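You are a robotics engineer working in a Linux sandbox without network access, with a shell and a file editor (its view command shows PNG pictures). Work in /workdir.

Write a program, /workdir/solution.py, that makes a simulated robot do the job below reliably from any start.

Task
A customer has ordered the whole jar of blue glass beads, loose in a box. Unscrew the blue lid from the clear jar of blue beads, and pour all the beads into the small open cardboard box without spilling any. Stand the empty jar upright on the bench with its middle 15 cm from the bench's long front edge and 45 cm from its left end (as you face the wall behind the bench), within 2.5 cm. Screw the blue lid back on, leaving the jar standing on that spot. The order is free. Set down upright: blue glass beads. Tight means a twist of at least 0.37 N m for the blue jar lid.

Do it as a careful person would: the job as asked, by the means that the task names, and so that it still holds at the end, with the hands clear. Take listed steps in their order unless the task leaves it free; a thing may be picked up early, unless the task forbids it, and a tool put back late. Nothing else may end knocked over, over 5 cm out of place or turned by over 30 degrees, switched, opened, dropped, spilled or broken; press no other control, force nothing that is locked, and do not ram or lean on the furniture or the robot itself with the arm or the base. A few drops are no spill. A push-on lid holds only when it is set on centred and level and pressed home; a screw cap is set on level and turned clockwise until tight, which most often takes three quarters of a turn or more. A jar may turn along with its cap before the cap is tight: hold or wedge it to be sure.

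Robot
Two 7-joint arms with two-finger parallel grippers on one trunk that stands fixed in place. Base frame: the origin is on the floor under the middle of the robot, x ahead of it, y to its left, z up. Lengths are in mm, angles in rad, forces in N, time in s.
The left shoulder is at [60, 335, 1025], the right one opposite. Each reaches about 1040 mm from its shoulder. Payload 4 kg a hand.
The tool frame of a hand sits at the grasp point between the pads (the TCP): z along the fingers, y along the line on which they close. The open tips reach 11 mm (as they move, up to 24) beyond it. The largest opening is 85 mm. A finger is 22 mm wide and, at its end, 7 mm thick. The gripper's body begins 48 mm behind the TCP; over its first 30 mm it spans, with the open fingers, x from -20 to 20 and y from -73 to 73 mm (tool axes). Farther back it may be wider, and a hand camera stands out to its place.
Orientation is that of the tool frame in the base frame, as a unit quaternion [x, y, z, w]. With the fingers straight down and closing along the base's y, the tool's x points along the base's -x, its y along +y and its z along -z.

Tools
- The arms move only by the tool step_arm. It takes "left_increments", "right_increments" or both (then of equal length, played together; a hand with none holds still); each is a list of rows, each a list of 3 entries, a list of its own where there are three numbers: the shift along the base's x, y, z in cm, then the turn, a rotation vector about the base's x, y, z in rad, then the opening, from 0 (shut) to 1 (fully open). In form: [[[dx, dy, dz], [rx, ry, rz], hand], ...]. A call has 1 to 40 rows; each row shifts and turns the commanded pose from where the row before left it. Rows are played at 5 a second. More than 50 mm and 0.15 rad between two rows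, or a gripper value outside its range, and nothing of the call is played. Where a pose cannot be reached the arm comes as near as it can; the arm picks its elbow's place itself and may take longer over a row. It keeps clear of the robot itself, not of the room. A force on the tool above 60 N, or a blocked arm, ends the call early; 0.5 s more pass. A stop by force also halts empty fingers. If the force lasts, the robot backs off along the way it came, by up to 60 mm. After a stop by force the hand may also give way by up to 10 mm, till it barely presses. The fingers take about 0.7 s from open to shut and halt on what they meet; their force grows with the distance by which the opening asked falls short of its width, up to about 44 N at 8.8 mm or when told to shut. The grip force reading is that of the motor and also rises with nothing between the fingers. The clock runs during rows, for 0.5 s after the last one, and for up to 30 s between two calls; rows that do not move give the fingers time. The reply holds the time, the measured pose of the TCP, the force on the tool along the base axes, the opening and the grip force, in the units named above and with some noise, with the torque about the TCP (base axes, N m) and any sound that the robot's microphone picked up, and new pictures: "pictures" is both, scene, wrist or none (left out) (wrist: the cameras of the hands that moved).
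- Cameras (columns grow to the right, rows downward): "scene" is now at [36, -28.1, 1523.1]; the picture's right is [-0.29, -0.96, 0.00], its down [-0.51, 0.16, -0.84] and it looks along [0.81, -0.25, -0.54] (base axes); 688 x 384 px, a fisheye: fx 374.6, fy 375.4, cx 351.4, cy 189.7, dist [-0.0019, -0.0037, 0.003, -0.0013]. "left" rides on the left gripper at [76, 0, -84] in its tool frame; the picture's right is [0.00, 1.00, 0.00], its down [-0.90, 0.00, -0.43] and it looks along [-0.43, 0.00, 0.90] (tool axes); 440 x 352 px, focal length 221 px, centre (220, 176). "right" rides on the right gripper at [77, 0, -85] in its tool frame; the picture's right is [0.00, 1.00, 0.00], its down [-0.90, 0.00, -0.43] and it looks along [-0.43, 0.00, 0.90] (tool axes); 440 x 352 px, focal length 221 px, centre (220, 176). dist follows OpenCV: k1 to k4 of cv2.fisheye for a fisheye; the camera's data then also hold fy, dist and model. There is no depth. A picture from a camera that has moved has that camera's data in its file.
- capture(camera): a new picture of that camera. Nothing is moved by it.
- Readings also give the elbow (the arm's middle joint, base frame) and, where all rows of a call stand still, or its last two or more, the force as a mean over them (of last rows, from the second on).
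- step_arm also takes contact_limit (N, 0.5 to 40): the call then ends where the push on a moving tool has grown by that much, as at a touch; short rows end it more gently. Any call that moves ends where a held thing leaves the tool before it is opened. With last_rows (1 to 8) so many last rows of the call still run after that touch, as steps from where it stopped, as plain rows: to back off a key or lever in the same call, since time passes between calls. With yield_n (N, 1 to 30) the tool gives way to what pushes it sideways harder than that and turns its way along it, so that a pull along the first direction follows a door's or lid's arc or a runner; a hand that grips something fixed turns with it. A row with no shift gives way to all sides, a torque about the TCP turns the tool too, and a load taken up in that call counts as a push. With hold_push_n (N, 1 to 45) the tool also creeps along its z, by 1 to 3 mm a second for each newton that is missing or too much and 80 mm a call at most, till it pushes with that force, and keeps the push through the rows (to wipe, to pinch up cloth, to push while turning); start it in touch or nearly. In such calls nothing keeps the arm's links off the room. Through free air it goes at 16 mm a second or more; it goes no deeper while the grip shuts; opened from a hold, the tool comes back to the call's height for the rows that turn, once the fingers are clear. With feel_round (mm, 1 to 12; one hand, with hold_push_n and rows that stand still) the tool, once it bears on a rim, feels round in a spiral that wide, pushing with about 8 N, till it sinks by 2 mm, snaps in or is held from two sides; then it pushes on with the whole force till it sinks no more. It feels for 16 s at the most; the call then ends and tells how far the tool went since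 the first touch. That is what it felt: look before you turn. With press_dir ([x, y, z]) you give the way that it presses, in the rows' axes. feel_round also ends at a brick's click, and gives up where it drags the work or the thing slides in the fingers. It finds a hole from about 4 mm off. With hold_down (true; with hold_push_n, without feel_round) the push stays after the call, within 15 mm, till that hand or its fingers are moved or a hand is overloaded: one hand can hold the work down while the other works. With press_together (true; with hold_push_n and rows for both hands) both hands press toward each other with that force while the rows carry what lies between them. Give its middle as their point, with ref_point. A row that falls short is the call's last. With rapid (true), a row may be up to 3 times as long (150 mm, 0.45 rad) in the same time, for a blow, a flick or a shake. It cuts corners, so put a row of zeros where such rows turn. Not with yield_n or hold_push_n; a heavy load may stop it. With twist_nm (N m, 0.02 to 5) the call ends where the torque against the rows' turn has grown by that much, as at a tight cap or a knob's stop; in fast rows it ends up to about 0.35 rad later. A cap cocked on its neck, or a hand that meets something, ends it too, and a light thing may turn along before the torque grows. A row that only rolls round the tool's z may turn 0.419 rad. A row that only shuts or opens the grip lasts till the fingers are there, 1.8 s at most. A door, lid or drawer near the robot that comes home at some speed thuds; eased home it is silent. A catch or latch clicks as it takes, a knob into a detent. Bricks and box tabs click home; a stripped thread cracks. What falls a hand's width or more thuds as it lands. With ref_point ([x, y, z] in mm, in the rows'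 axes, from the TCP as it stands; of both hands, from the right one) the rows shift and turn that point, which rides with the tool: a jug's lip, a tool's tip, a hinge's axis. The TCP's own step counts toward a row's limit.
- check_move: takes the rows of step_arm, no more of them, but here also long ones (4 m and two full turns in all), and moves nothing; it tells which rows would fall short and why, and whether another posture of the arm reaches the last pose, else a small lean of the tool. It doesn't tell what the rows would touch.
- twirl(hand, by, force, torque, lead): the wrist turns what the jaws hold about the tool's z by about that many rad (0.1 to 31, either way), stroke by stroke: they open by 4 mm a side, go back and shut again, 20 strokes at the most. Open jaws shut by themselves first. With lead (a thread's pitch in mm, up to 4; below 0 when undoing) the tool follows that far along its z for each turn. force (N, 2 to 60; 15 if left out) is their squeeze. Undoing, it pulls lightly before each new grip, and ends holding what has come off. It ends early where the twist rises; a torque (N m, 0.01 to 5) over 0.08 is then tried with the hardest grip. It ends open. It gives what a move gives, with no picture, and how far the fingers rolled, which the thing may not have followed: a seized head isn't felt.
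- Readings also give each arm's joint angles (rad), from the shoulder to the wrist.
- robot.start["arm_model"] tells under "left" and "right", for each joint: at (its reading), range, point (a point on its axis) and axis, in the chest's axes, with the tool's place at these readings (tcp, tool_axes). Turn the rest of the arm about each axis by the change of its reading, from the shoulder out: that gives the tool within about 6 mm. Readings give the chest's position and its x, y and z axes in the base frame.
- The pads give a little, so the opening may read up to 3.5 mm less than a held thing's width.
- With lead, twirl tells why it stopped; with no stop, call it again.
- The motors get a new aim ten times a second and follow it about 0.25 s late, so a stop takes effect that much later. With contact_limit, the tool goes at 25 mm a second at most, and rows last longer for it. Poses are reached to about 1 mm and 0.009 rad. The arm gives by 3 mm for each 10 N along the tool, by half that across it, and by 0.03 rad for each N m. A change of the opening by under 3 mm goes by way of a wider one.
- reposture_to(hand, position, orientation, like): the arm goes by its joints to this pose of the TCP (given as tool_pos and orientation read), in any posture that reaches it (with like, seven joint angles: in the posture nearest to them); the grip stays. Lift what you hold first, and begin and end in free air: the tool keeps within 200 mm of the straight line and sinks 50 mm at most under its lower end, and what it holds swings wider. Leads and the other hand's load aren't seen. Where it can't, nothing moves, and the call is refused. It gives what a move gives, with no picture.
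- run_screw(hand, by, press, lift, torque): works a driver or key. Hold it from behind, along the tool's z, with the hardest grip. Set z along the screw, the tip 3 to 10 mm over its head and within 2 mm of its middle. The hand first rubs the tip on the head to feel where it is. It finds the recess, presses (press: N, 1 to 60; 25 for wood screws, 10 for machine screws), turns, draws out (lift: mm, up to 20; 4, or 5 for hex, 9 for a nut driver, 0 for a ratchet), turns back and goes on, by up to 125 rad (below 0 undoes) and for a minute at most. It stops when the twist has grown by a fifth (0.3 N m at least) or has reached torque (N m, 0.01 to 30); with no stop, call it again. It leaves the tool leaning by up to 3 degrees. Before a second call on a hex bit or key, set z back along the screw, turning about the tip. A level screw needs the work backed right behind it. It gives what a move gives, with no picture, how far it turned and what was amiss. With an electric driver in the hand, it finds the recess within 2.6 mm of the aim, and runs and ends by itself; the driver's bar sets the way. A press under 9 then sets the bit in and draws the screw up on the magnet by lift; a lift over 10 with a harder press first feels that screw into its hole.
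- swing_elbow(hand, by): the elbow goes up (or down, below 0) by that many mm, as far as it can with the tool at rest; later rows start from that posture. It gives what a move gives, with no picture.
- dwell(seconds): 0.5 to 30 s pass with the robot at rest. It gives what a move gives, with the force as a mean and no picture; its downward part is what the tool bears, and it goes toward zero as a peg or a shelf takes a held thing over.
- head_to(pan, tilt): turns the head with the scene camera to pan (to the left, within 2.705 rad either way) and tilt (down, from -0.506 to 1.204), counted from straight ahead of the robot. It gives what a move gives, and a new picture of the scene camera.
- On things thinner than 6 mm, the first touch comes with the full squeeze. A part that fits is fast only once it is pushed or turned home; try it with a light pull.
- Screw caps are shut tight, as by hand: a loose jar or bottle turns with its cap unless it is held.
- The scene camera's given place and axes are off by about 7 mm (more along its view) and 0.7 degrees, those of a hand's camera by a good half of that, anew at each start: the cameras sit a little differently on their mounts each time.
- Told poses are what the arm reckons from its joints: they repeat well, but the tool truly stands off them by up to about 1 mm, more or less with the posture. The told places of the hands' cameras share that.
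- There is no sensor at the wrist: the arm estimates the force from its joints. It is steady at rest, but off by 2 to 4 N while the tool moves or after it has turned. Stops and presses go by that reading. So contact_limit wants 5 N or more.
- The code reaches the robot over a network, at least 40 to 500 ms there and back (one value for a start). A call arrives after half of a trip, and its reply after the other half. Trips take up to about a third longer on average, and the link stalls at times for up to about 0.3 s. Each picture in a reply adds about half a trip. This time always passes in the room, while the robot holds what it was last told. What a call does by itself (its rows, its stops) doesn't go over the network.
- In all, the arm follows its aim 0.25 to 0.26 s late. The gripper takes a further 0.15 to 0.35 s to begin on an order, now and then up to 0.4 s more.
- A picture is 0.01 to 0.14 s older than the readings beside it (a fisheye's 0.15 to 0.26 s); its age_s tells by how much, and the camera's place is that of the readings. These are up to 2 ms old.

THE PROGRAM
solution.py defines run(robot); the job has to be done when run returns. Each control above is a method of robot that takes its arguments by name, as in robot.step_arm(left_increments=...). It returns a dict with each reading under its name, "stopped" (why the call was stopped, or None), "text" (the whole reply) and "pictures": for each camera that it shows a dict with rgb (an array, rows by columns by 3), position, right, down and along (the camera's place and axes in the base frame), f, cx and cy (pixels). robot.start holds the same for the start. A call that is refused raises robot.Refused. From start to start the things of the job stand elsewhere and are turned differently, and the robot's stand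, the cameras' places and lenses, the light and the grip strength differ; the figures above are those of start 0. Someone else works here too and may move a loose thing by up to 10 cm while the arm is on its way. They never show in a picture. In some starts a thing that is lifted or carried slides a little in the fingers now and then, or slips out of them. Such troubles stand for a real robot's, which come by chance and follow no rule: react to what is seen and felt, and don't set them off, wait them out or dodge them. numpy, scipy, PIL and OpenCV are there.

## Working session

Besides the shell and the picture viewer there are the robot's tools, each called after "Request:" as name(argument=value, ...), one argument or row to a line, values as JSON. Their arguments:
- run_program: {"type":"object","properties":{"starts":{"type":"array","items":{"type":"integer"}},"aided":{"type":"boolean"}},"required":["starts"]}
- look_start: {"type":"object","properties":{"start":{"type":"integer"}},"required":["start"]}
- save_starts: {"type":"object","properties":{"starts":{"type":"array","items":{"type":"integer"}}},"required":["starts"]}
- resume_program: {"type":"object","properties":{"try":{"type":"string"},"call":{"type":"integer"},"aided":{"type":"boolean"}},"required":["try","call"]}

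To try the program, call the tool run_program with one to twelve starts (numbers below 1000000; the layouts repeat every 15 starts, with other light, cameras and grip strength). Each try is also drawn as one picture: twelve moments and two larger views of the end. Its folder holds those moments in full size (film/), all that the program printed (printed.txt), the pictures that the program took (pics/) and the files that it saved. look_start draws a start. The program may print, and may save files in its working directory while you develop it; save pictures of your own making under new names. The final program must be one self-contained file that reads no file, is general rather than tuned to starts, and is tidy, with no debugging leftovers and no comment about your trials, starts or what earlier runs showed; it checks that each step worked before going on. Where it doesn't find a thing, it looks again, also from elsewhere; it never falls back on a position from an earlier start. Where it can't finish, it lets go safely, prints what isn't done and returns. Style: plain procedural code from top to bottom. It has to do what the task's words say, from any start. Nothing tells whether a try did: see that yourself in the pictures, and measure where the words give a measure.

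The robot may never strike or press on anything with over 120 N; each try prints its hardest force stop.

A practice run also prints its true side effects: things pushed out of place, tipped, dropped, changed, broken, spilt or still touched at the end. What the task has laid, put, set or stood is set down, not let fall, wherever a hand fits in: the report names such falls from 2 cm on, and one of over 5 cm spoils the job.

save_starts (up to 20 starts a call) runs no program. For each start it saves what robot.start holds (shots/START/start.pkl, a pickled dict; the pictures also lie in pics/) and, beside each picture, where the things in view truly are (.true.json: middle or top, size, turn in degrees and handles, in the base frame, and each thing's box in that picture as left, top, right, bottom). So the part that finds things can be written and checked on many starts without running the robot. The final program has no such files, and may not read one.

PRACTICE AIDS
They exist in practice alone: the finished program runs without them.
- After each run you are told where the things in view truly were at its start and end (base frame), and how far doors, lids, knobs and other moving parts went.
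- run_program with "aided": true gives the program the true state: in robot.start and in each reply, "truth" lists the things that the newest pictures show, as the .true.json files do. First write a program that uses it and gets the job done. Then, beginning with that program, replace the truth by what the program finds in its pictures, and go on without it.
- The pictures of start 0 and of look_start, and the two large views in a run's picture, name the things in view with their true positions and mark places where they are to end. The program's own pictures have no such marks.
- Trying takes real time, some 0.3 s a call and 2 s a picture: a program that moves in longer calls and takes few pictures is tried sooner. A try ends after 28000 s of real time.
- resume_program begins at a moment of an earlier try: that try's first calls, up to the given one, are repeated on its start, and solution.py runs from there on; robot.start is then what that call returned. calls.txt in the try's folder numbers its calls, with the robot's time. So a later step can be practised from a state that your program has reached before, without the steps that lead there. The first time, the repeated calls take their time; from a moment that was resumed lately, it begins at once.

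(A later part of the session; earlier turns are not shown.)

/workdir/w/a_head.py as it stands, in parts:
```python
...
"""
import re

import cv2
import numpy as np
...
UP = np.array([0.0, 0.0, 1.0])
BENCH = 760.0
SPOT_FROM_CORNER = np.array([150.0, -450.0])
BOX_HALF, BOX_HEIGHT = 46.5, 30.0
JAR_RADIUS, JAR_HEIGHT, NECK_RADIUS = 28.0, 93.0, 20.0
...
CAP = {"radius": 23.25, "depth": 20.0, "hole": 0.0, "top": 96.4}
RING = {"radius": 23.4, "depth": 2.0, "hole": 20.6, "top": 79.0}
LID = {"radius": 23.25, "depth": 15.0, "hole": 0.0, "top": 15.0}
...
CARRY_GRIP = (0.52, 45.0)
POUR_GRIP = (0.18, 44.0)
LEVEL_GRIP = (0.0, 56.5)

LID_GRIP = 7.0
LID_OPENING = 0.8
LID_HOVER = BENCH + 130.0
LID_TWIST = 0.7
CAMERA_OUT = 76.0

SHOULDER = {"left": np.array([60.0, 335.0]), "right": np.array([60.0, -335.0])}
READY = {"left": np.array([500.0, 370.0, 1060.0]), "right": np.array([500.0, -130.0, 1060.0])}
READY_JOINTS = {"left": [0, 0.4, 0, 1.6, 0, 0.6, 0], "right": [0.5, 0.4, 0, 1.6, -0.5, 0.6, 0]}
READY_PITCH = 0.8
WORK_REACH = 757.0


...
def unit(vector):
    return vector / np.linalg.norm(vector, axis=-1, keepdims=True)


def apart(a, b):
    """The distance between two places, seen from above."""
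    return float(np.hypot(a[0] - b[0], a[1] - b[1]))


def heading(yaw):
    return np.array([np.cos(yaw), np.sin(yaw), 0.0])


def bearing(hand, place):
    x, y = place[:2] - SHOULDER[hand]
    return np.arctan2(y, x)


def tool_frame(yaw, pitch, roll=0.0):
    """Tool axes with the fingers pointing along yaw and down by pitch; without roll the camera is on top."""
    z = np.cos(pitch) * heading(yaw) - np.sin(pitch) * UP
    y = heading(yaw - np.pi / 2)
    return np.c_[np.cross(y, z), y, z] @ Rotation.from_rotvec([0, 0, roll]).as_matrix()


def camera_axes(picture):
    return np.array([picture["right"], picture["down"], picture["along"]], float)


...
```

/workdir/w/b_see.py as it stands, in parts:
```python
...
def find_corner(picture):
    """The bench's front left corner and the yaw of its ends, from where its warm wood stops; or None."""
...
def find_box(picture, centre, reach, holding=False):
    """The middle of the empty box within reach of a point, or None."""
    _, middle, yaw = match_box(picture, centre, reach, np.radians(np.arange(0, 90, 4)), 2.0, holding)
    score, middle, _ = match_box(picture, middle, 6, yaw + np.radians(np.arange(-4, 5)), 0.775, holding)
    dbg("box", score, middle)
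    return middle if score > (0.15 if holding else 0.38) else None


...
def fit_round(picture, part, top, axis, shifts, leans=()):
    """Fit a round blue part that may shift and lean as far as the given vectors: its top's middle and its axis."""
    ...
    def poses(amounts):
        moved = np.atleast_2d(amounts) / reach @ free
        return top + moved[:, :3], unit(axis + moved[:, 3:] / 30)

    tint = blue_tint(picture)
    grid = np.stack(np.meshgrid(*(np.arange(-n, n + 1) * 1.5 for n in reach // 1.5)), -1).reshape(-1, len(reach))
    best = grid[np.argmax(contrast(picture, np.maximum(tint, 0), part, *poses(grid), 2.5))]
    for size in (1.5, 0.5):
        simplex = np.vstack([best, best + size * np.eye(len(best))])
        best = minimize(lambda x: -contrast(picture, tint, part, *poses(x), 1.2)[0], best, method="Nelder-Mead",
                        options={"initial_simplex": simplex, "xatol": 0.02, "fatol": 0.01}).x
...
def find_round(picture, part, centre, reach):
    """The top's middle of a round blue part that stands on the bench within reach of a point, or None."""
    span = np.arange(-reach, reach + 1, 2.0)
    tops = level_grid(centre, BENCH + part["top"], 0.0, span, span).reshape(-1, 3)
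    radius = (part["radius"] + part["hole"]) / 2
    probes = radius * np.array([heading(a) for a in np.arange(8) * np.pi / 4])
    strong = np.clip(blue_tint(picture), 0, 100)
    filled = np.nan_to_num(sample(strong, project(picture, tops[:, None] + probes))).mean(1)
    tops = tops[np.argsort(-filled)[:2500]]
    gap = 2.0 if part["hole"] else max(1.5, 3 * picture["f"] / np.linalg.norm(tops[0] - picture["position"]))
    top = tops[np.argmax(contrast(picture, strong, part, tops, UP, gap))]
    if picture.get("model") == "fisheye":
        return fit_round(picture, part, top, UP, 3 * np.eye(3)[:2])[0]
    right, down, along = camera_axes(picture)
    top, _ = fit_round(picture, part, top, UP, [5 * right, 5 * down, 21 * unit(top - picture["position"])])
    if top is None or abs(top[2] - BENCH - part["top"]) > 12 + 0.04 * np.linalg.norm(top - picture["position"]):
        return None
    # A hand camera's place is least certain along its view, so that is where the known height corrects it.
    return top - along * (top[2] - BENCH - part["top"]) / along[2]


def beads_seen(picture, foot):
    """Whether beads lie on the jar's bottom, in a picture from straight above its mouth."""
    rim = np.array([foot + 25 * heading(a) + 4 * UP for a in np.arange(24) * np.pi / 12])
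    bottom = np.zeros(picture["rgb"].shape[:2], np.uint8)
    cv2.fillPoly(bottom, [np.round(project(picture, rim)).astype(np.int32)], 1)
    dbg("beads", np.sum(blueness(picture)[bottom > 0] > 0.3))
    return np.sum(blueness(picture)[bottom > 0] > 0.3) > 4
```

```bash
cd /workdir; cat > w/c_move.py <<'E'


# ------------------------------------------------------------------------------------------------------- moves

def pose(rig, hand):
    """The measured place and axes of a hand's tool."""
    now = rig["now"]
    return np.array(now[hand + "_tool_pos"], float), Rotation.from_quat(now[hand + "_orientation"]).as_matrix()


def width(rig, hand):
    return rig["now"][hand + "_grip_width"]


def aim(rig, hand):
    """The commanded pose of a hand; the measured one where a stop or a press has parted the two."""
    (place, frame), (wanted, axes) = pose(rig, hand), rig["aim"][hand]
    if np.linalg.norm(place - wanted) > 2.0 or Rotation.from_matrix(frame @ axes.T).magnitude() > 0.025:
        rig["aim"][hand] = (place, frame)
    return rig["aim"][hand]


def follow(rig, hand, poses, rest=1, **options):
    """Pass through the poses, one a row; the reason why the arm stopped early, or None."""
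    rows = []
    for place, frame in poses:
        last_place, last_frame = rig["aim"][hand] if rows else aim(rig, hand)
        turn = Rotation.from_matrix(frame @ last_frame.T).as_rotvec()
        rows.append([((place - last_place) / 10).tolist(), turn.tolist(), rig["opening"][hand]])
        rig["aim"][hand] = (place, frame)
    rows += [[[0, 0, 0], [0, 0, 0], rig["opening"][hand]]] * rest
    for first in range(0, len(rows), 40):
        rig["now"] = rig["robot"].step_arm(**{hand + "_increments": rows[first:first + 40]}, **options)
        if rig["now"]["stopped"]:
            break
    return rig["now"]["stopped"]


def glide(rig, hand, place, frame=None, step=20.0, **options):
    """Go straight to a pose, by so many mm a row; the reason why the arm stopped early, or None."""
    start, axes = aim(rig, hand)
    turn = np.zeros(3) if frame is None else Rotation.from_matrix(frame @ axes.T).as_rotvec()
    count = int(max(np.linalg.norm(place - start) / step, np.linalg.norm(turn) / 0.1)) + 1
    shares = np.arange(1, count + 1) / count
    return follow(rig, hand, [(start + s * (place - start), Rotation.from_rotvec(s * turn).as_matrix() @ axes)
                              for s in shares], **options)


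def travel(rig, hand, place, frame=None, step=35.0):
    """Go to a pose through free air, and make sure that the hand got there."""
    for _ in range(3):
        stopped = glide(rig, hand, place, frame, step)
        if stopped and "force" in stopped:
            break
        if np.linalg.norm(pose(rig, hand)[0] - place) < 4.0:
            return
    raise RuntimeError(f"the {hand} hand did not get to {np.round(place)} ({stopped or 'out of reach'})")


def set_fingers(rig, hand, opening):
    rig["opening"][hand] = opening
    follow(rig, hand, [], rest=3)


def turn_wrist(rig, yaw):
    """Turn the upright left hand to a yaw, the way round that its last joint allows."""
    place, frame = aim(rig, "left")
    now = np.arctan2(frame[1, 0], frame[0, 0])
    now += 2 * np.pi * round((-rig["now"]["left_joint angles"][6] - now) / (2 * np.pi))
    yaws = np.linspace(now, yaw, int(abs(yaw - now) / 0.12) + 2)[1:]
    follow(rig, "left", [(place, tool_frame(a, np.pi / 2)) for a in yaws])


def unfold(rig, hand):
    """Bring an arm by its joints into the posture from which it works."""
    frame = tool_frame(0.0, READY_PITCH)
    rig["now"] = rig["robot"].reposture_to(hand=hand, position=READY[hand].tolist(), like=READY_JOINTS[hand],
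                                           orientation=Rotation.from_matrix(frame).as_quat().tolist())
    rig["aim"][hand] = (READY[hand], frame)


def go_ready(rig, hand, aside=0.0):
    travel(rig, hand, READY[hand] + [0, aside, 0], tool_frame(0.0, READY_PITCH))


def look(rig, camera):
    """A new picture, with the hand camera's place corrected by what has been learnt about it."""
    picture = dict(rig["robot"].capture(camera=camera)["pictures"][camera])
    picture["position"] = np.array(picture["position"], float)
    if camera in rig["trim"]:
        picture["position"] += pose(rig, camera)[1] @ rig["trim"][camera]
    return picture


def trim_camera(rig, hand, seen, true):
    rig["trim"][hand] = rig["trim"][hand] + (true - seen) @ pose(rig, hand)[1]
    dbg("trim", hand, rig["trim"][hand])


def search(rig, hand, finder, name):
    """Look for a thing with a hand's camera from several places above the bench, and at last with the head's."""
    for aside in (0.0, -160.0, 130.0):
        go_ready(rig, hand, aside)
        found = finder(look(rig, hand))
        if found is not None:
            return found
    go_ready(rig, hand)
    for pan in (0.1, -0.3, 0.4):
        rig["now"] = rig["robot"].head_to(pan=pan, tilt=0.75)
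        found = finder(look(rig, "scene"))
        if found is not None:
            return found
    raise RuntimeError(f"{name} is nowhere to be seen")
E
cat > w/d_job.py <<'E'


# --------------------------------------------------------------------------------------------------- the bench

def on_bench(rig, offset):
    """The place at an offset from the bench's front left corner."""
    corner, yaw = rig["bench"]
    return corner + (offset[0] * heading(yaw) + offset[1] * heading(yaw + np.pi / 2))[:2]


def survey(rig):
    """Find the bench's corner, the box and the jar, and choose the work spot."""
    for hand in ("left", "right"):
        unfold(rig, hand)
    rig["bench"] = search(rig, "left", find_corner, "the bench's corner")
    for inset in (70.0, 150.0, 20.0):
        travel(rig, "left", np.r_[on_bench(rig, (-35.0, -inset)), BENCH + 260], tool_frame(0.0, 1.12))
        closer = find_corner(look(rig, "left"))
        if closer is not None and apart(closer[0], rig["bench"][0]) < 50:
            rig["bench"] = closer
            break
    dbg("bench", *rig["bench"])
    search_box(rig)
    search_jar(rig, "left")
    rig["work"] = np.array([min(on_bench(rig, (100.0, -300.0))[0], WORK_REACH),
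                            np.clip(rig["box"][1] + 250, 290.0, 340.0)])


def search_box(rig):
    rig["box"] = search(rig, "right", lambda p: find_box(p, on_bench(rig, (160.0, -750.0)), 450), "the box")


def sight_box(rig):
    """Place the box from close above it, with the empty right hand."""
    for _ in range(3):
        frame = tool_frame(bearing("right", rig["box"]), 0.85)
        travel(rig, "right", np.r_[rig["box"], BENCH + 60] - 200 * frame[:, 2], frame)
        box = find_box(look(rig, "right"), rig["box"], 120)
        if box is None:
            search_box(rig)
            continue
        moved, rig["box"] = apart(box, rig["box"]), box
        if moved < 40:
            return moved
    raise RuntimeError("the box cannot be made out from near by")


# ----------------------------------------------------------------------------------------------------- the jar

def spot_jar(rig, picture, centre, reach):
    """The foot of the standing jar within reach of a point, or None."""
    top = find_round(picture, rig["top"], centre, reach)
    return None if top is None else at_height(picture, top, BENCH + rig["top"]["top"])[:2]


def search_jar(rig, hand):
    rig["jar"] = search(rig, hand, lambda p: spot_jar(rig, p, on_bench(rig, (170.0, -480.0)), 330), "the upright jar")


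def grip_pose(hand, jar, grip, back=0.0):
    """The tool's pose for a side grip on a jar that stands at a place, or that far back from it."""
    pitch, height = grip
    frame = tool_frame(bearing(hand, jar), pitch)
    return np.r_[jar, BENCH + height] - (back + 6 * np.sin(pitch)) * frame[:, 2], frame


def is_round_jar(rig, hand):
    place = pose(rig, hand)[0]
    return apart(place, rig["jar"]) < 30 and place[2] < BENCH + 110 and pose(rig, hand)[1][2, 2] > -0.8


def approach(rig, hand, grip):
    """Bring the open fingers round the jar, looking again at each step; False if it is not where it was."""
    stages = [(STAND_OFF, 130.0, 35.0), (CARRY_GRIP, 65.0, 20.0), (CARRY_GRIP, 30.0, 12.0), (grip, 0.0, 10.0)]
    for stage, back, step in stages[-1:] if is_round_jar(rig, hand) else stages:
        travel(rig, hand, *grip_pose(hand, rig["jar"], stage, back), step)
        jar = spot_jar(rig, look(rig, hand), rig["jar"], 130 if back else 30)
        if jar is None:
            withdraw(rig, hand)
            search_jar(rig, hand)
            return False
        moved = apart(jar, rig["jar"])
        dbg("jar", back, jar, moved)
        if moved > (40 if stage is STAND_OFF else 12):
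            withdraw(rig, hand)
            rig["jar"] = jar
            return False
        rig["jar"] = jar
    if moved > 1.5:
        travel(rig, hand, *grip_pose(hand, rig["jar"], grip), 5.0)
    return True


def withdraw(rig, hand):
    """Back the open hand away from where the jar is taken to be."""
    place = pose(rig, hand)[0]
    if apart(place, rig["jar"]) < 75 and place[2] < BENCH + 120:
        line = heading(bearing(hand, place))[:2]
        centre = place[:2] + line * max((rig["jar"] - place[:2]) @ line, 0)
        travel(rig, hand, *grip_pose(hand, centre, (CARRY_GRIP[0], max(place[2] - BENCH, 50)), 65.0), 15.0)
        travel(rig, hand, *grip_pose(hand, centre, STAND_OFF, 130.0))


def grip_jar(rig, hand, grip):
    """Take the standing jar in a side grip and note how it sits in the hand."""
    for _ in range(6):
        if rig["opening"][hand] < 1:
            set_fingers(rig, hand, 1.0)
        if not approach(rig, hand, grip):
            continue
        set_fingers(rig, hand, 0.0)
        place, frame = pose(rig, hand)
        picture = look(rig, hand)
        seen = find_round(picture, rig["top"], rig["jar"], 24)
        if seen is not None and abs(width(rig, hand) - 2 * JAR_RADIUS) < 4.5:
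            top = at_height(picture, seen, BENCH + rig["top"]["top"])
            top -= (top - place) @ frame[:, 1] * frame[:, 1]
            trim_camera(rig, hand, seen, top)
            rig["jar"] = top[:2]
            rig["held"] = {"hand": hand, "foot": (np.r_[top[:2], BENCH] - place) @ frame, "axis": UP @ frame}
            return
    raise RuntimeError("the jar could not be gripped")


def feel_jar(rig):
    """Measure anew how the jar sits in the hand, as it may slide there; False if it has slipped out."""
    held, part = rig["held"], rig["top"]
    place, frame = pose(rig, held["hand"])
    if width(rig, held["hand"]) < 30:
        return False
    axis = frame @ held["axis"]
    ahead = np.cross(axis, frame[:, 1])
    top = place + frame @ held["foot"] + part["top"] * axis
    top, axis = fit_round(look(rig, held["hand"]), part, top - 12 * axis, axis, [24 * axis, 12 * ahead], [0.25 * ahead])
    if top is not None:
        held.update(foot=(top - part["top"] * axis - place) @ frame, axis=axis @ frame)
    rig["jar"] = jar_foot(rig)[:2]
    dbg("held", held["foot"], held["axis"] * 57.3)
    return True


def jar_foot(rig):
    place, frame = pose(rig, rig["held"]["hand"])
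    return place + frame @ rig["held"]["foot"]


def grip_is_sound(rig):
    """Whether the fingers are still on the jar's straight wall."""
    held = rig["held"]
    return -held["foot"] @ held["axis"] < 54 and width(rig, held["hand"]) > 2 * JAR_RADIUS - 4.5


def upright_pose(rig, spot, lift):
    """The tool's pose that has the held jar upright, with its foot that far above a spot on the bench."""
    held = rig["held"]
    frame = tool_frame(bearing(held["hand"], spot), max(np.arctan2(-held["axis"][2], held["axis"][0]), 0.05))
    return np.r_[spot, BENCH + lift] - frame @ held["foot"], frame


def carry(rig, spot):
    """Carry the jar low over the bench to above a spot; False if it has to be gripped anew on the way."""
    hand = rig["held"]["hand"]
    start = jar_foot(rig)[:2]
    stops = np.linspace(start, spot, int(apart(start, spot) / 130) + 2)
    for here, there in zip(stops, stops[1:]):
        near_box = min(apart(p, rig["box"]) for p in (here, there)) < BOX_MARGIN[hand]
        lift = BOX_HEIGHT + 9 if near_box else 14.0
        for place, step in ((here, 6.0), (there, 15.0)):
            if place is here and jar_foot(rig)[2] > BENCH + lift - 3:
                continue
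            glide(rig, hand, *upright_pose(rig, place, max(lift, min(jar_foot(rig)[2] - BENCH, BOX_HEIGHT + 9))
                                           if apart(here, rig["box"]) < BOX_MARGIN[hand] else lift), step)
            if not feel_jar(rig) or not (near_box or grip_is_sound(rig)):
                return False
    return True


def set_down(rig):
    """Stand the jar on the bench below it, if the hand still has it, and open the fingers."""
    hand = rig["held"]["hand"]
    for _ in range(3):
        if width(rig, hand) < 30:
            break
        glide(rig, hand, *upright_pose(rig, jar_foot(rig)[:2], -0.7), 5.0, contact_limit=10)
        if not feel_jar(rig) or jar_foot(rig)[2] < BENCH + 2:
            break
    set_fingers(rig, hand, 1.0)
    rig["held"] = None


def bring_jar(rig, hand, spot):
    """Have the jar stand on a spot, and see that it does; the open hand stays near it."""
    for _ in range(6):
        if apart(rig["jar"], spot) > 7:
            grip_jar(rig, hand, CARRY_GRIP)
            carry(rig, spot)
            set_down(rig)
        jar = spot_jar(rig, look(rig, hand), rig["jar"], 40 if is_round_jar(rig, hand) else 130)
        if jar is None:
            withdraw(rig, hand)
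            search_jar(rig, hand)
            continue
        rig["jar"] = jar
        dbg("stands", jar, spot)
        if apart(jar, spot) <= 7:
            return
    raise RuntimeError("the jar could not be stood where it is wanted")


def take_at_work_spot(rig, grip):
    """Have the right hand hold the jar, standing on the work spot."""
    for _ in range(3):
        if apart(rig["jar"], rig["work"]) > 10:
            bring_jar(rig, "right", rig["work"])
        if approach(rig, "right", CARRY_GRIP if not is_round_jar(rig, "right") else grip) \
                and apart(rig["jar"], rig["work"]) <= 10:
            return grip_jar(rig, "right", grip)
    raise RuntimeError("the jar does not stay on the work spot")


# ----------------------------------------------------------------------------------------------------- the lid

def over_jar(rig, height, aside=0.0):
    return np.r_[rig["jar"] + [0, aside], height]


def calibrate(rig):
    """Learn both hand cameras' true places: the left hand looks at the lid from two opposite sides."""
    level = BENCH + CAP["top"]
    for _ in range(3):
        bring_jar(rig, "left", rig["work"])
        withdraw(rig, "left")
        travel(rig, "left", over_jar(rig, BENCH + 165) - [20, 0, 0], tool_frame(0.0, np.pi / 2))
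        travel(rig, "left", over_jar(rig, BENCH + 145))
        seen = []
        for yaw in (np.pi / 2, -np.pi / 2):
            turn_wrist(rig, yaw)
            seen.append(find_round(look(rig, "left"), CAP, rig["jar"], 30))
        if all(top is not None for top in seen) and apart(*seen) < 16:
            middle = np.r_[np.mean(seen, 0)[:2], level]
            trim_camera(rig, "left", seen[1], middle)
            rig["jar"] = middle[:2]
            travel(rig, "left", over_jar(rig, LID_HOVER, CAMERA_OUT))
            for stage, back in ((STAND_OFF, 130.0), (CARRY_GRIP, 65.0)):
                travel(rig, "right", *grip_pose("right", rig["jar"], stage, back), 25.0)
                seen = [find_round(look(rig, hand), CAP, rig["jar"], 30) for hand in ("left", "right")]
                if any(top is None for top in seen) or apart(seen[0], middle) > 3:
                    break
                trim_camera(rig, "right", seen[1], middle)
            else:
                return
            go_ready(rig, "right")
        travel(rig, "left", pose(rig, "left")[0] + 30 * UP)
        turn_wrist(rig, 0.0)
        search_jar(rig, "left")
    raise RuntimeError("the lid cannot be made out from above")


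def twirl(rig, **options):
    rig["now"] = rig["robot"].twirl(hand="left", force=30, **options)
    rig["aim"]["left"] = pose(rig, "left")
    return rig["now"]["stopped"] or ""


def has_lid(rig):
    return rig["opening"]["left"] == 0 and abs(width(rig, "left") - 2 * LID["radius"]) < 5


def lift_off(rig):
    """Raise the left hand from the jar and take it to the side, with its camera over the jar."""
    glide(rig, "left", np.r_[pose(rig, "left")[0][:2], LID_HOVER], step=8.0)
    glide(rig, "left", over_jar(rig, LID_HOVER, CAMERA_OUT), step=15.0)
    turn_wrist(rig, -np.pi / 2)


def undo_lid(rig, top):
    """Grip the lid on the held jar and turn it off its thread."""
    set_fingers(rig, "left", LID_OPENING)
    travel(rig, "left", np.r_[top[:2], LID_HOVER], tool_frame(-np.pi / 2, np.pi / 2), 20.0)
    glide(rig, "left", top + LID_GRIP * UP, step=5.0, contact_limit=10)
    for _ in range(2):
        if "come off" in twirl(rig, by=-12.0, lead=-3.0):
            break
    rig["opening"]["left"] = 0.0 if width(rig, "left") < 2 * LID["radius"] + 4 else LID_OPENING
    lift_off(rig)


def unscrew(rig):
    """Take the lid off the jar, and keep it in the left hand."""
    take_at_work_spot(rig, LEVEL_GRIP)
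    for _ in range(4):
        top = find_round(look(rig, "left"), CAP, rig["jar"], 20)
        dbg("cap from left", top, rig["jar"])
        if top is not None:
            undo_lid(rig, np.r_[top[:2], BENCH + CAP["top"]])
        if find_round(look(rig, "left"), RING, rig["jar"], 12) is not None:
            rig["top"] = RING
            return
    raise RuntimeError("the lid did not come off")


def park_lid(rig):
    """Hold the lid just above the bench, out of the right hand's way."""
    for height, step in ((LID_HOVER, 20.0), (BENCH + 34, 15.0)):
        glide(rig, "left", np.r_[rig["work"] + PARKING, height], step=step)


def feel_lid(rig):
    """The middle of the held lid's top, if it sits squarely in the left hand; else None."""
    if not has_lid(rig):
        return None
    place, frame = pose(rig, "left")
    x, y, z = frame.T
    top, axis = fit_round(look(rig, "left"), LID, place + LID_GRIP * z, -z, [9 * x, 2 * y, 12 * z], [0.15 * x])
    if top is None:
        return None
    dbg("lid", (top - place) @ frame, axis @ frame * 57.3)
    square = abs((top - place) @ x) < 3 and (top - place) @ z < LID_GRIP + 8 and abs(axis @ x) < 0.07
    return top - (top - place) @ y * y if square else None


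def secure_lid(rig):
    """Have the lid squarely in the parked left hand, taking it from the bench if need be."""
    for _ in range(4):
        top = feel_lid(rig)
        if top is not None:
            return
        if has_lid(rig):
            glide(rig, "left", np.r_[pose(rig, "left")[0][:2], BENCH + 22], step=4.0, contact_limit=6)
        set_fingers(rig, "left", LID_OPENING)
        lid = search_lid(rig)
        for height in (BENCH + 70, BENCH + 45):
            travel(rig, "left", np.r_[lid[:2], height], step=15.0)
            lid = find_round(look(rig, "left"), LID, lid[:2], 120)
            if lid is None or apart(lid, pose(rig, "left")[0]) > 8:
                break
        else:
            glide(rig, "left", np.r_[lid[:2], BENCH + LID["top"] + LID_GRIP + 2], step=5.0, contact_limit=10)
            set_fingers(rig, "left", 0.0)
            glide(rig, "left", np.r_[lid[:2], BENCH + 34], step=5.0)
    raise RuntimeError("the lid could not be picked up")


def search_lid(rig):
    """Look for the lid on the bench, from several places round the work spot."""
    travel(rig, "left", np.r_[pose(rig, "left")[0][:2], LID_HOVER + 15])
    for offset in (PARKING, (-25.0, CAMERA_OUT), (-40.0, 220.0)):
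        travel(rig, "left", np.r_[rig["work"] + offset, LID_HOVER + 15])
        lid = find_round(look(rig, "left"), LID, rig["work"] + offset, 200)
        if lid is not None:
            return lid
    raise RuntimeError("the lid is nowhere to be seen")


def watch_jar(rig):
    """Bring the left camera straight over the jar and take a picture."""
    glide(rig, "left", np.r_[pose(rig, "left")[0][:2], LID_HOVER], step=15.0)
    glide(rig, "left", over_jar(rig, LID_HOVER, CAMERA_OUT), step=15.0)
    return look(rig, "left")


def screw_on(rig):
    """Set the lid on the held jar, turn it tight and see that it sits home."""
    for _ in range(5):
        if feel_lid(rig) is None:
            park_lid(rig)
            secure_lid(rig)
        ring = find_round(watch_jar(rig), RING, rig["jar"], 12)
        dbg("ring from left", ring, rig["jar"])
        if ring is None:
            continue
        glide(rig, "left", np.r_[ring[:2], LID_HOVER], tool_frame(-np.pi / 2, np.pi / 2), 12.0)
        lid = feel_lid(rig)
        if lid is None:
            lift_off(rig)
            continue
        seat = np.r_[ring[:2], BENCH + CAP["top"] + 8] + pose(rig, "left")[0] - lid
        glide(rig, "left", seat, step=4.0, contact_limit=8)
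        follow(rig, "left", [], rest=10, hold_push_n=6)
        stopped = twirl(rig, by=12.0, lead=3.0, torque=LID_TWIST)
        rolled = rig["now"]["fingers rolled"]
        rig["opening"]["left"] = LID_OPENING
        lift_off(rig)
        place, frame = pose(rig, "right")
        top, axis = fit_round(look(rig, "right"), LID, np.r_[rig["jar"], BENCH + CAP["top"]], UP,
                              6 * frame.T, 0.1 * frame.T[1:])
        dbg("closed", stopped, rolled, top, axis * 57.3)
        home = top is not None and top[2] < BENCH + CAP["top"] + 2 and axis[2] > np.cos(0.06)
        if home and "torque asked" in stopped and rolled > 2.5:
            rig["top"] = CAP
            return
        if top is not None:
            undo_lid(rig, top)
    raise RuntimeError("the lid did not go on tight")


# ---------------------------------------------------------------------------------------------------- the pour

def pour_pose(rig, roll):
    """The tool's pose at a roll, with the jar's lip over the box and all parts just above its rim."""
    frame = tool_frame(bearing("right", rig["box"]), np.interp(roll, (2.15, 2.85), (0.42, 0.25)), roll)
    foot, axis = frame @ rig["held"]["foot"], frame @ rig["held"]["axis"]
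    downhill = unit(axis[2] * axis - UP)
    lip = foot + JAR_HEIGHT * axis + NECK_RADIUS * downhill
    jar = [foot + height * axis + JAR_RADIUS * downhill for height in (0.0, 72.0)]
    lowest = min(np.min(HAND_POINTS @ frame[2]), lip[2], jar[0][2], jar[1][2])
    place = rig["box"] - 16 * unit(axis[:2]) - lip[:2]
    return np.r_[place, BENCH + BOX_HEIGHT + 5 - lowest], frame


def roll_through(rig, first, last, step, rest=1):
    """Roll the jar over the box between two angles in degrees; False if the arm stopped."""
    rolls = np.radians(np.linspace(first, last, int(abs(last - first) / step) + 2))
    glide(rig, "right", *pour_pose(rig, rolls[0]), 15.0, rest=0)
    return not follow(rig, "right", [pour_pose(rig, roll) for roll in rolls[1:]], rest=rest)


def pour(rig, trusted):
    """Take the jar to the box, tip it out and bring it back; False if the box is not seen where it was."""
    yaw = bearing("right", rig["box"]) - 0.35
    beside = rig["box"] + (115 * heading(yaw + np.pi / 2) - 40 * heading(yaw))[:2]
    box_stays = True
    if carry(rig, beside) and grip_is_sound(rig):
        view = rig["box"] + (95 * heading(yaw + np.pi / 2) - 60 * heading(yaw))[:2]
        glide(rig, "right", np.r_[view, BENCH + 115], tool_frame(yaw, 0.7, 0.8), 15.0)
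        box = find_box(look(rig, "right"), rig["box"], 110, holding=True)
        box_stays = trusted or (box is not None and apart(box, rig["box"]) < 12)
        if box_stays and feel_jar(rig) and roll_through(rig, 60, 90, 4.0) and feel_jar(rig) and grip_is_sound(rig):
            rig["pours"] += 1
            roll_through(rig, 90, 165, 1.3, rest=6)
            roll_through(rig, 165, 45, 5.0)
        if feel_jar(rig):
            glide(rig, "right", *upright_pose(rig, beside, BOX_HEIGHT + 12), 12.0)
    if feel_jar(rig):
        while not carry(rig, rig["work"]) and apart(rig["jar"], rig["box"]) < 130 and feel_jar(rig):
            pass
    set_down(rig)
    return box_stays


def empty_jar(rig):
    """Pour until the jar, back on the work spot, shows no bead."""
    doubted = False
    for _ in range(6):
        park_lid(rig)
        set_fingers(rig, "right", 1.0)
        rig["held"] = None
        trusted = rig["pours"] > 0
        if not trusted:
            withdraw(rig, "right")
            trusted = sight_box(rig) < 6 and doubted
        take_at_work_spot(rig, POUR_GRIP)
        doubted = not pour(rig, trusted)
        if rig["pours"]:
            take_at_work_spot(rig, LEVEL_GRIP)
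            if not beads_seen(watch_jar(rig), np.r_[rig["jar"], BENCH]):
                return
    raise RuntimeError("beads are left in the jar")


# ----------------------------------------------------------------------------------------------------- the job

def hand_over(rig):
    """Clear the right hand away from the closed jar, and have the left hand ready to take it."""
    set_fingers(rig, "right", 1.0)
    rig["held"] = None
    withdraw(rig, "right")
    go_ready(rig, "right")
    travel(rig, "left", pose(rig, "left")[0] + [-40, 0, 40])
    turn_wrist(rig, 0.0)
    set_fingers(rig, "left", 1.0)
    travel(rig, "left", *grip_pose("left", rig["jar"], STAND_OFF, 130.0))


def stand_on_spot(rig):
    """Stand the jar on its spot, and see it there with the hands clear."""
    spot = on_bench(rig, SPOT_FROM_CORNER)
    hand_over(rig)
    for _ in range(3):
        bring_jar(rig, "left", spot)
        withdraw(rig, "left")
        jar = spot_jar(rig, look(rig, "left"), rig["jar"], 130)
        if jar is not None and apart(jar, spot) < 10:
            return go_ready(rig, "left")
        search_jar(rig, "left")
    raise RuntimeError("the jar does not stay on its spot")


def let_go(rig):
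    """Put down whatever is held and raise the hands."""
    if rig["held"]:
        hand = rig["held"]["hand"]
        if feel_jar(rig) and jar_foot(rig)[2] > BENCH + 4:
            carry(rig, rig["work"])
        set_down(rig)
        withdraw(rig, hand)
    if has_lid(rig):
        park_lid(rig)
        glide(rig, "left", np.r_[pose(rig, "left")[0][:2], BENCH + 22], step=4.0, contact_limit=6)
        set_fingers(rig, "left", LID_OPENING)
    for hand in ("left", "right"):
        place = pose(rig, hand)[0]
        glide(rig, hand, np.r_[place[:2], max(place[2], BENCH + 170)])


def run(robot):
    rig = {"robot": robot, "now": robot.start, "opening": {"left": 1.0, "right": 1.0}, "aim": {},
           "trim": {"left": np.zeros(3), "right": np.zeros(3)}, "top": CAP, "held": None, "pours": 0}
    rig["aim"] = {hand: pose(rig, hand) for hand in ("left", "right")}
    steps = [("find the jar and the box", survey), ("bring the jar to the work spot", calibrate),
             ("unscrew the lid", unscrew), ("pour the beads into the box", empty_jar),
             ("screw the lid back on", screw_on), ("stand the jar on its spot", stand_on_spot)]
    for index, (_, step) in enumerate(steps):
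        try:
            step(rig)
        except (RuntimeError, robot.Refused) as trouble:
            print(f"Stopped: {trouble}. Not done: {'; '.join(name for name, _ in steps[index:])}.")
            try:
                let_go(rig)
            except (RuntimeError, robot.Refused) as further:
                print(f"The hands could not be cleared: {further}.")
            return
    print("Done: the beads are in the box, and the closed jar stands on its spot.")
E
python3 - <<'E'
import re
p='/workdir/w/a_head.py'; s=open(p).read()
s=s.replace('import re\n\n','')
s=s.replace('LEVEL_GRIP = (0.0, 56.5)\n','LEVEL_GRIP = (0.0, 56.5)\nSTAND_OFF = (0.75, 45.0)\nBOX_MARGIN = {"left": 150.0, "right": 330.0}\n')
s=s.replace('CAMERA_OUT = 76.0\n','''CAMERA_OUT = 76.0
PARKING = (-15.0, 160.0)

# Outer points of a gripper that holds the jar, in its tool frame.
HAND_POINTS = np.array([(x, side * y, z) for side in (-1, 1) for x, y, z in (
    (11, 36, 20), (-11, 36, 20), (14, 50, -25), (-14, 50, -25), (20, 70, -50), (-20, 70, -50),
    (53, 40, -78), (-53, 40, -78), (95, 18, -70))], float)
''')
s=s.replace('[500.0, 370.0, 1060.0]','[500.0, 300.0, 1060.0]')
open(p,'w').write(s)
p='/workdir/w/b_see.py'; s=open(p).read()
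s=s.replace('''    # A hand camera's place is least certain along its view, so that is where the known height corrects it.
    return top - along * (top[2] - BENCH - part["top"]) / along[2]
''','''    return top


def at_height(picture, seen, height):
    """A seen point set to its known height along the camera's view, where the camera's place is least certain."""
    along = np.array(picture["along"], float)
    return seen - along * (seen[2] - height) / along[2]
''').replace('right, down, along = camera_axes(picture)','right, down, _ = camera_axes(picture)')
open(p,'w').write(s)
E
cat > w/build.sh <<'E'
#!/bin/bash
# dev: with logging; final: without
cd /workdir
if [ "$1" = final ]; then cat w/a_head.py w/b_see.py w/c_move.py w/d_job.py | grep -v '^ *dbg(' > solution.py
else cat w/a_head.py w/b_see.py w/c_move.py w/d_job.py $2 w/shim.py > solution.py; fi
python3 -c "import ast;ast.parse(open('solution.py').read())"; python3 -m pyflakes solution.py 2>/dev/null | grep -v dbg; wc -l solution.py
E
chmod +x w/build.sh; w/build.sh dev
```

```text
950 solution.py
```

Request:
run_program(
  starts=[30,34],
  aided=true,
)

```text
start 30: the program ran to its end; ended at 918 s after 247 calls; force stops 0; side effects: none; picture: runs/010_start30/film.png
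truly, at the start (base frame, mm): blue bead jar middle [899.0, 114.0, 806.0], turned 11.0 degrees; gift box middle [802.0, -73.0, 775.0], turned 0.0 degrees; bench front strip top [830.0, -350.0, 760.0], turned -90.0 degrees
truly, at the end (base frame, mm): blue bead jar middle [756.0, 293.0, 806.0], turned 26.0 degrees; gift box middle [802.0, -73.0, 775.0], turned 0.0 degrees; bench front strip top [830.0, -350.0, 760.0], turned -90.0 degrees; blue jar lid middle [743.0, 450.0, 767.0], turned 101.0 degrees; measuring jug middle [1025.0, 480.0, 818.0], turned -110.0 degrees; grimy silver ring middle [1000.0, 150.0, 764.0], turned -90.0 degrees; grimy narrow bangle middle [1015.0, 230.0, 765.0], turned -90.0 degrees; cleaner start button middle [1085.0, 340.0, 809.0], slid to -0.0 (shut 0.0, open 2.0); cleaner lid middle [1179.0, 370.0, 886.0], turned to -0.0 degrees (shut 0.0, open 105.0); ultrasonic cleaner middle [1162.0, 370.0, 821.0], turned -90.0 degrees
truly, parts that move: spinner bowl turns from 0 (shut) to 360 (open) degrees: -0 at the start, -0 to -0 on the way, -0 at the end; findings box lid turns from 0 (shut) to 150 (open) degrees: 150 at the start, 150 to 150 on the way, 150 at the end; cleaner start button slides from 0 (shut) to 2 (open) mm: -0 at the start, -0 to -0 on the way, -0 at the end; cleaner lid turns from 0 (shut) to 105 (open) degrees: -0 at the start, -0 to -0 on the way, -0 at the end
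Stopped: the lid did not go on tight. Not done: screw the lid back on; stand the jar on its spot.

start 34: the program ran to its end; ended at 841 s after 236 calls; force stops 0; side effects: none; picture: runs/010_start34/film.png
truly, at the start (base frame, mm): blue bead jar middle [810.0, 190.0, 806.0], turned -150.0 degrees; gift box middle [780.0, 34.0, 775.0], turned -93.0 degrees; bench front strip top [830.0, -350.0, 760.0], turned -90.0 degrees
truly, at the end (base frame, mm): blue bead jar middle [757.0, 291.0, 806.0], turned -154.0 degrees; gift box middle [780.0, 34.0, 775.0], turned -93.0 degrees; bench front strip top [830.0, -350.0, 760.0], turned -90.0 degrees; blue jar lid middle [742.0, 449.0, 767.0], turned -146.0 degrees; measuring jug middle [1025.0, 480.0, 818.0], turned -110.0 degrees; grimy silver ring middle [1000.0, 150.0, 764.0], turned -90.0 degrees; grimy narrow bangle middle [1015.0, 230.0, 765.0], turned -90.0 degrees; cleaner start button middle [1085.0, 340.0, 809.0], slid to -0.0 (shut 0.0, open 2.0); cleaner lid middle [1179.0, 370.0, 886.0], turned to -0.0 degrees (shut 0.0, open 105.0); ultrasonic cleaner middle [1162.0, 370.0, 821.0], turned -90.0 degrees
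truly, parts that move: spinner bowl turns from 0 (shut) to 360 (open) degrees: -0 at the start, -0 to -0 on the way, -0 at the end; cleaner start button slides from 0 (shut) to 2 (open) mm: -0 at the start, -0 to -0 on the way, -0 at the end; findings box lid turns from 0 (shut) to 150 (open) degrees: 150 at the start, 150 to 150 on the way, 150 at the end; cleaner lid turns from 0 (shut) to 105 (open) degrees: -0 at the start, -0 to -0 on the way, -0 at the end
Stopped: the lid did not go on tight. Not done: screw the lid back on; stand the jar on its spot.
```

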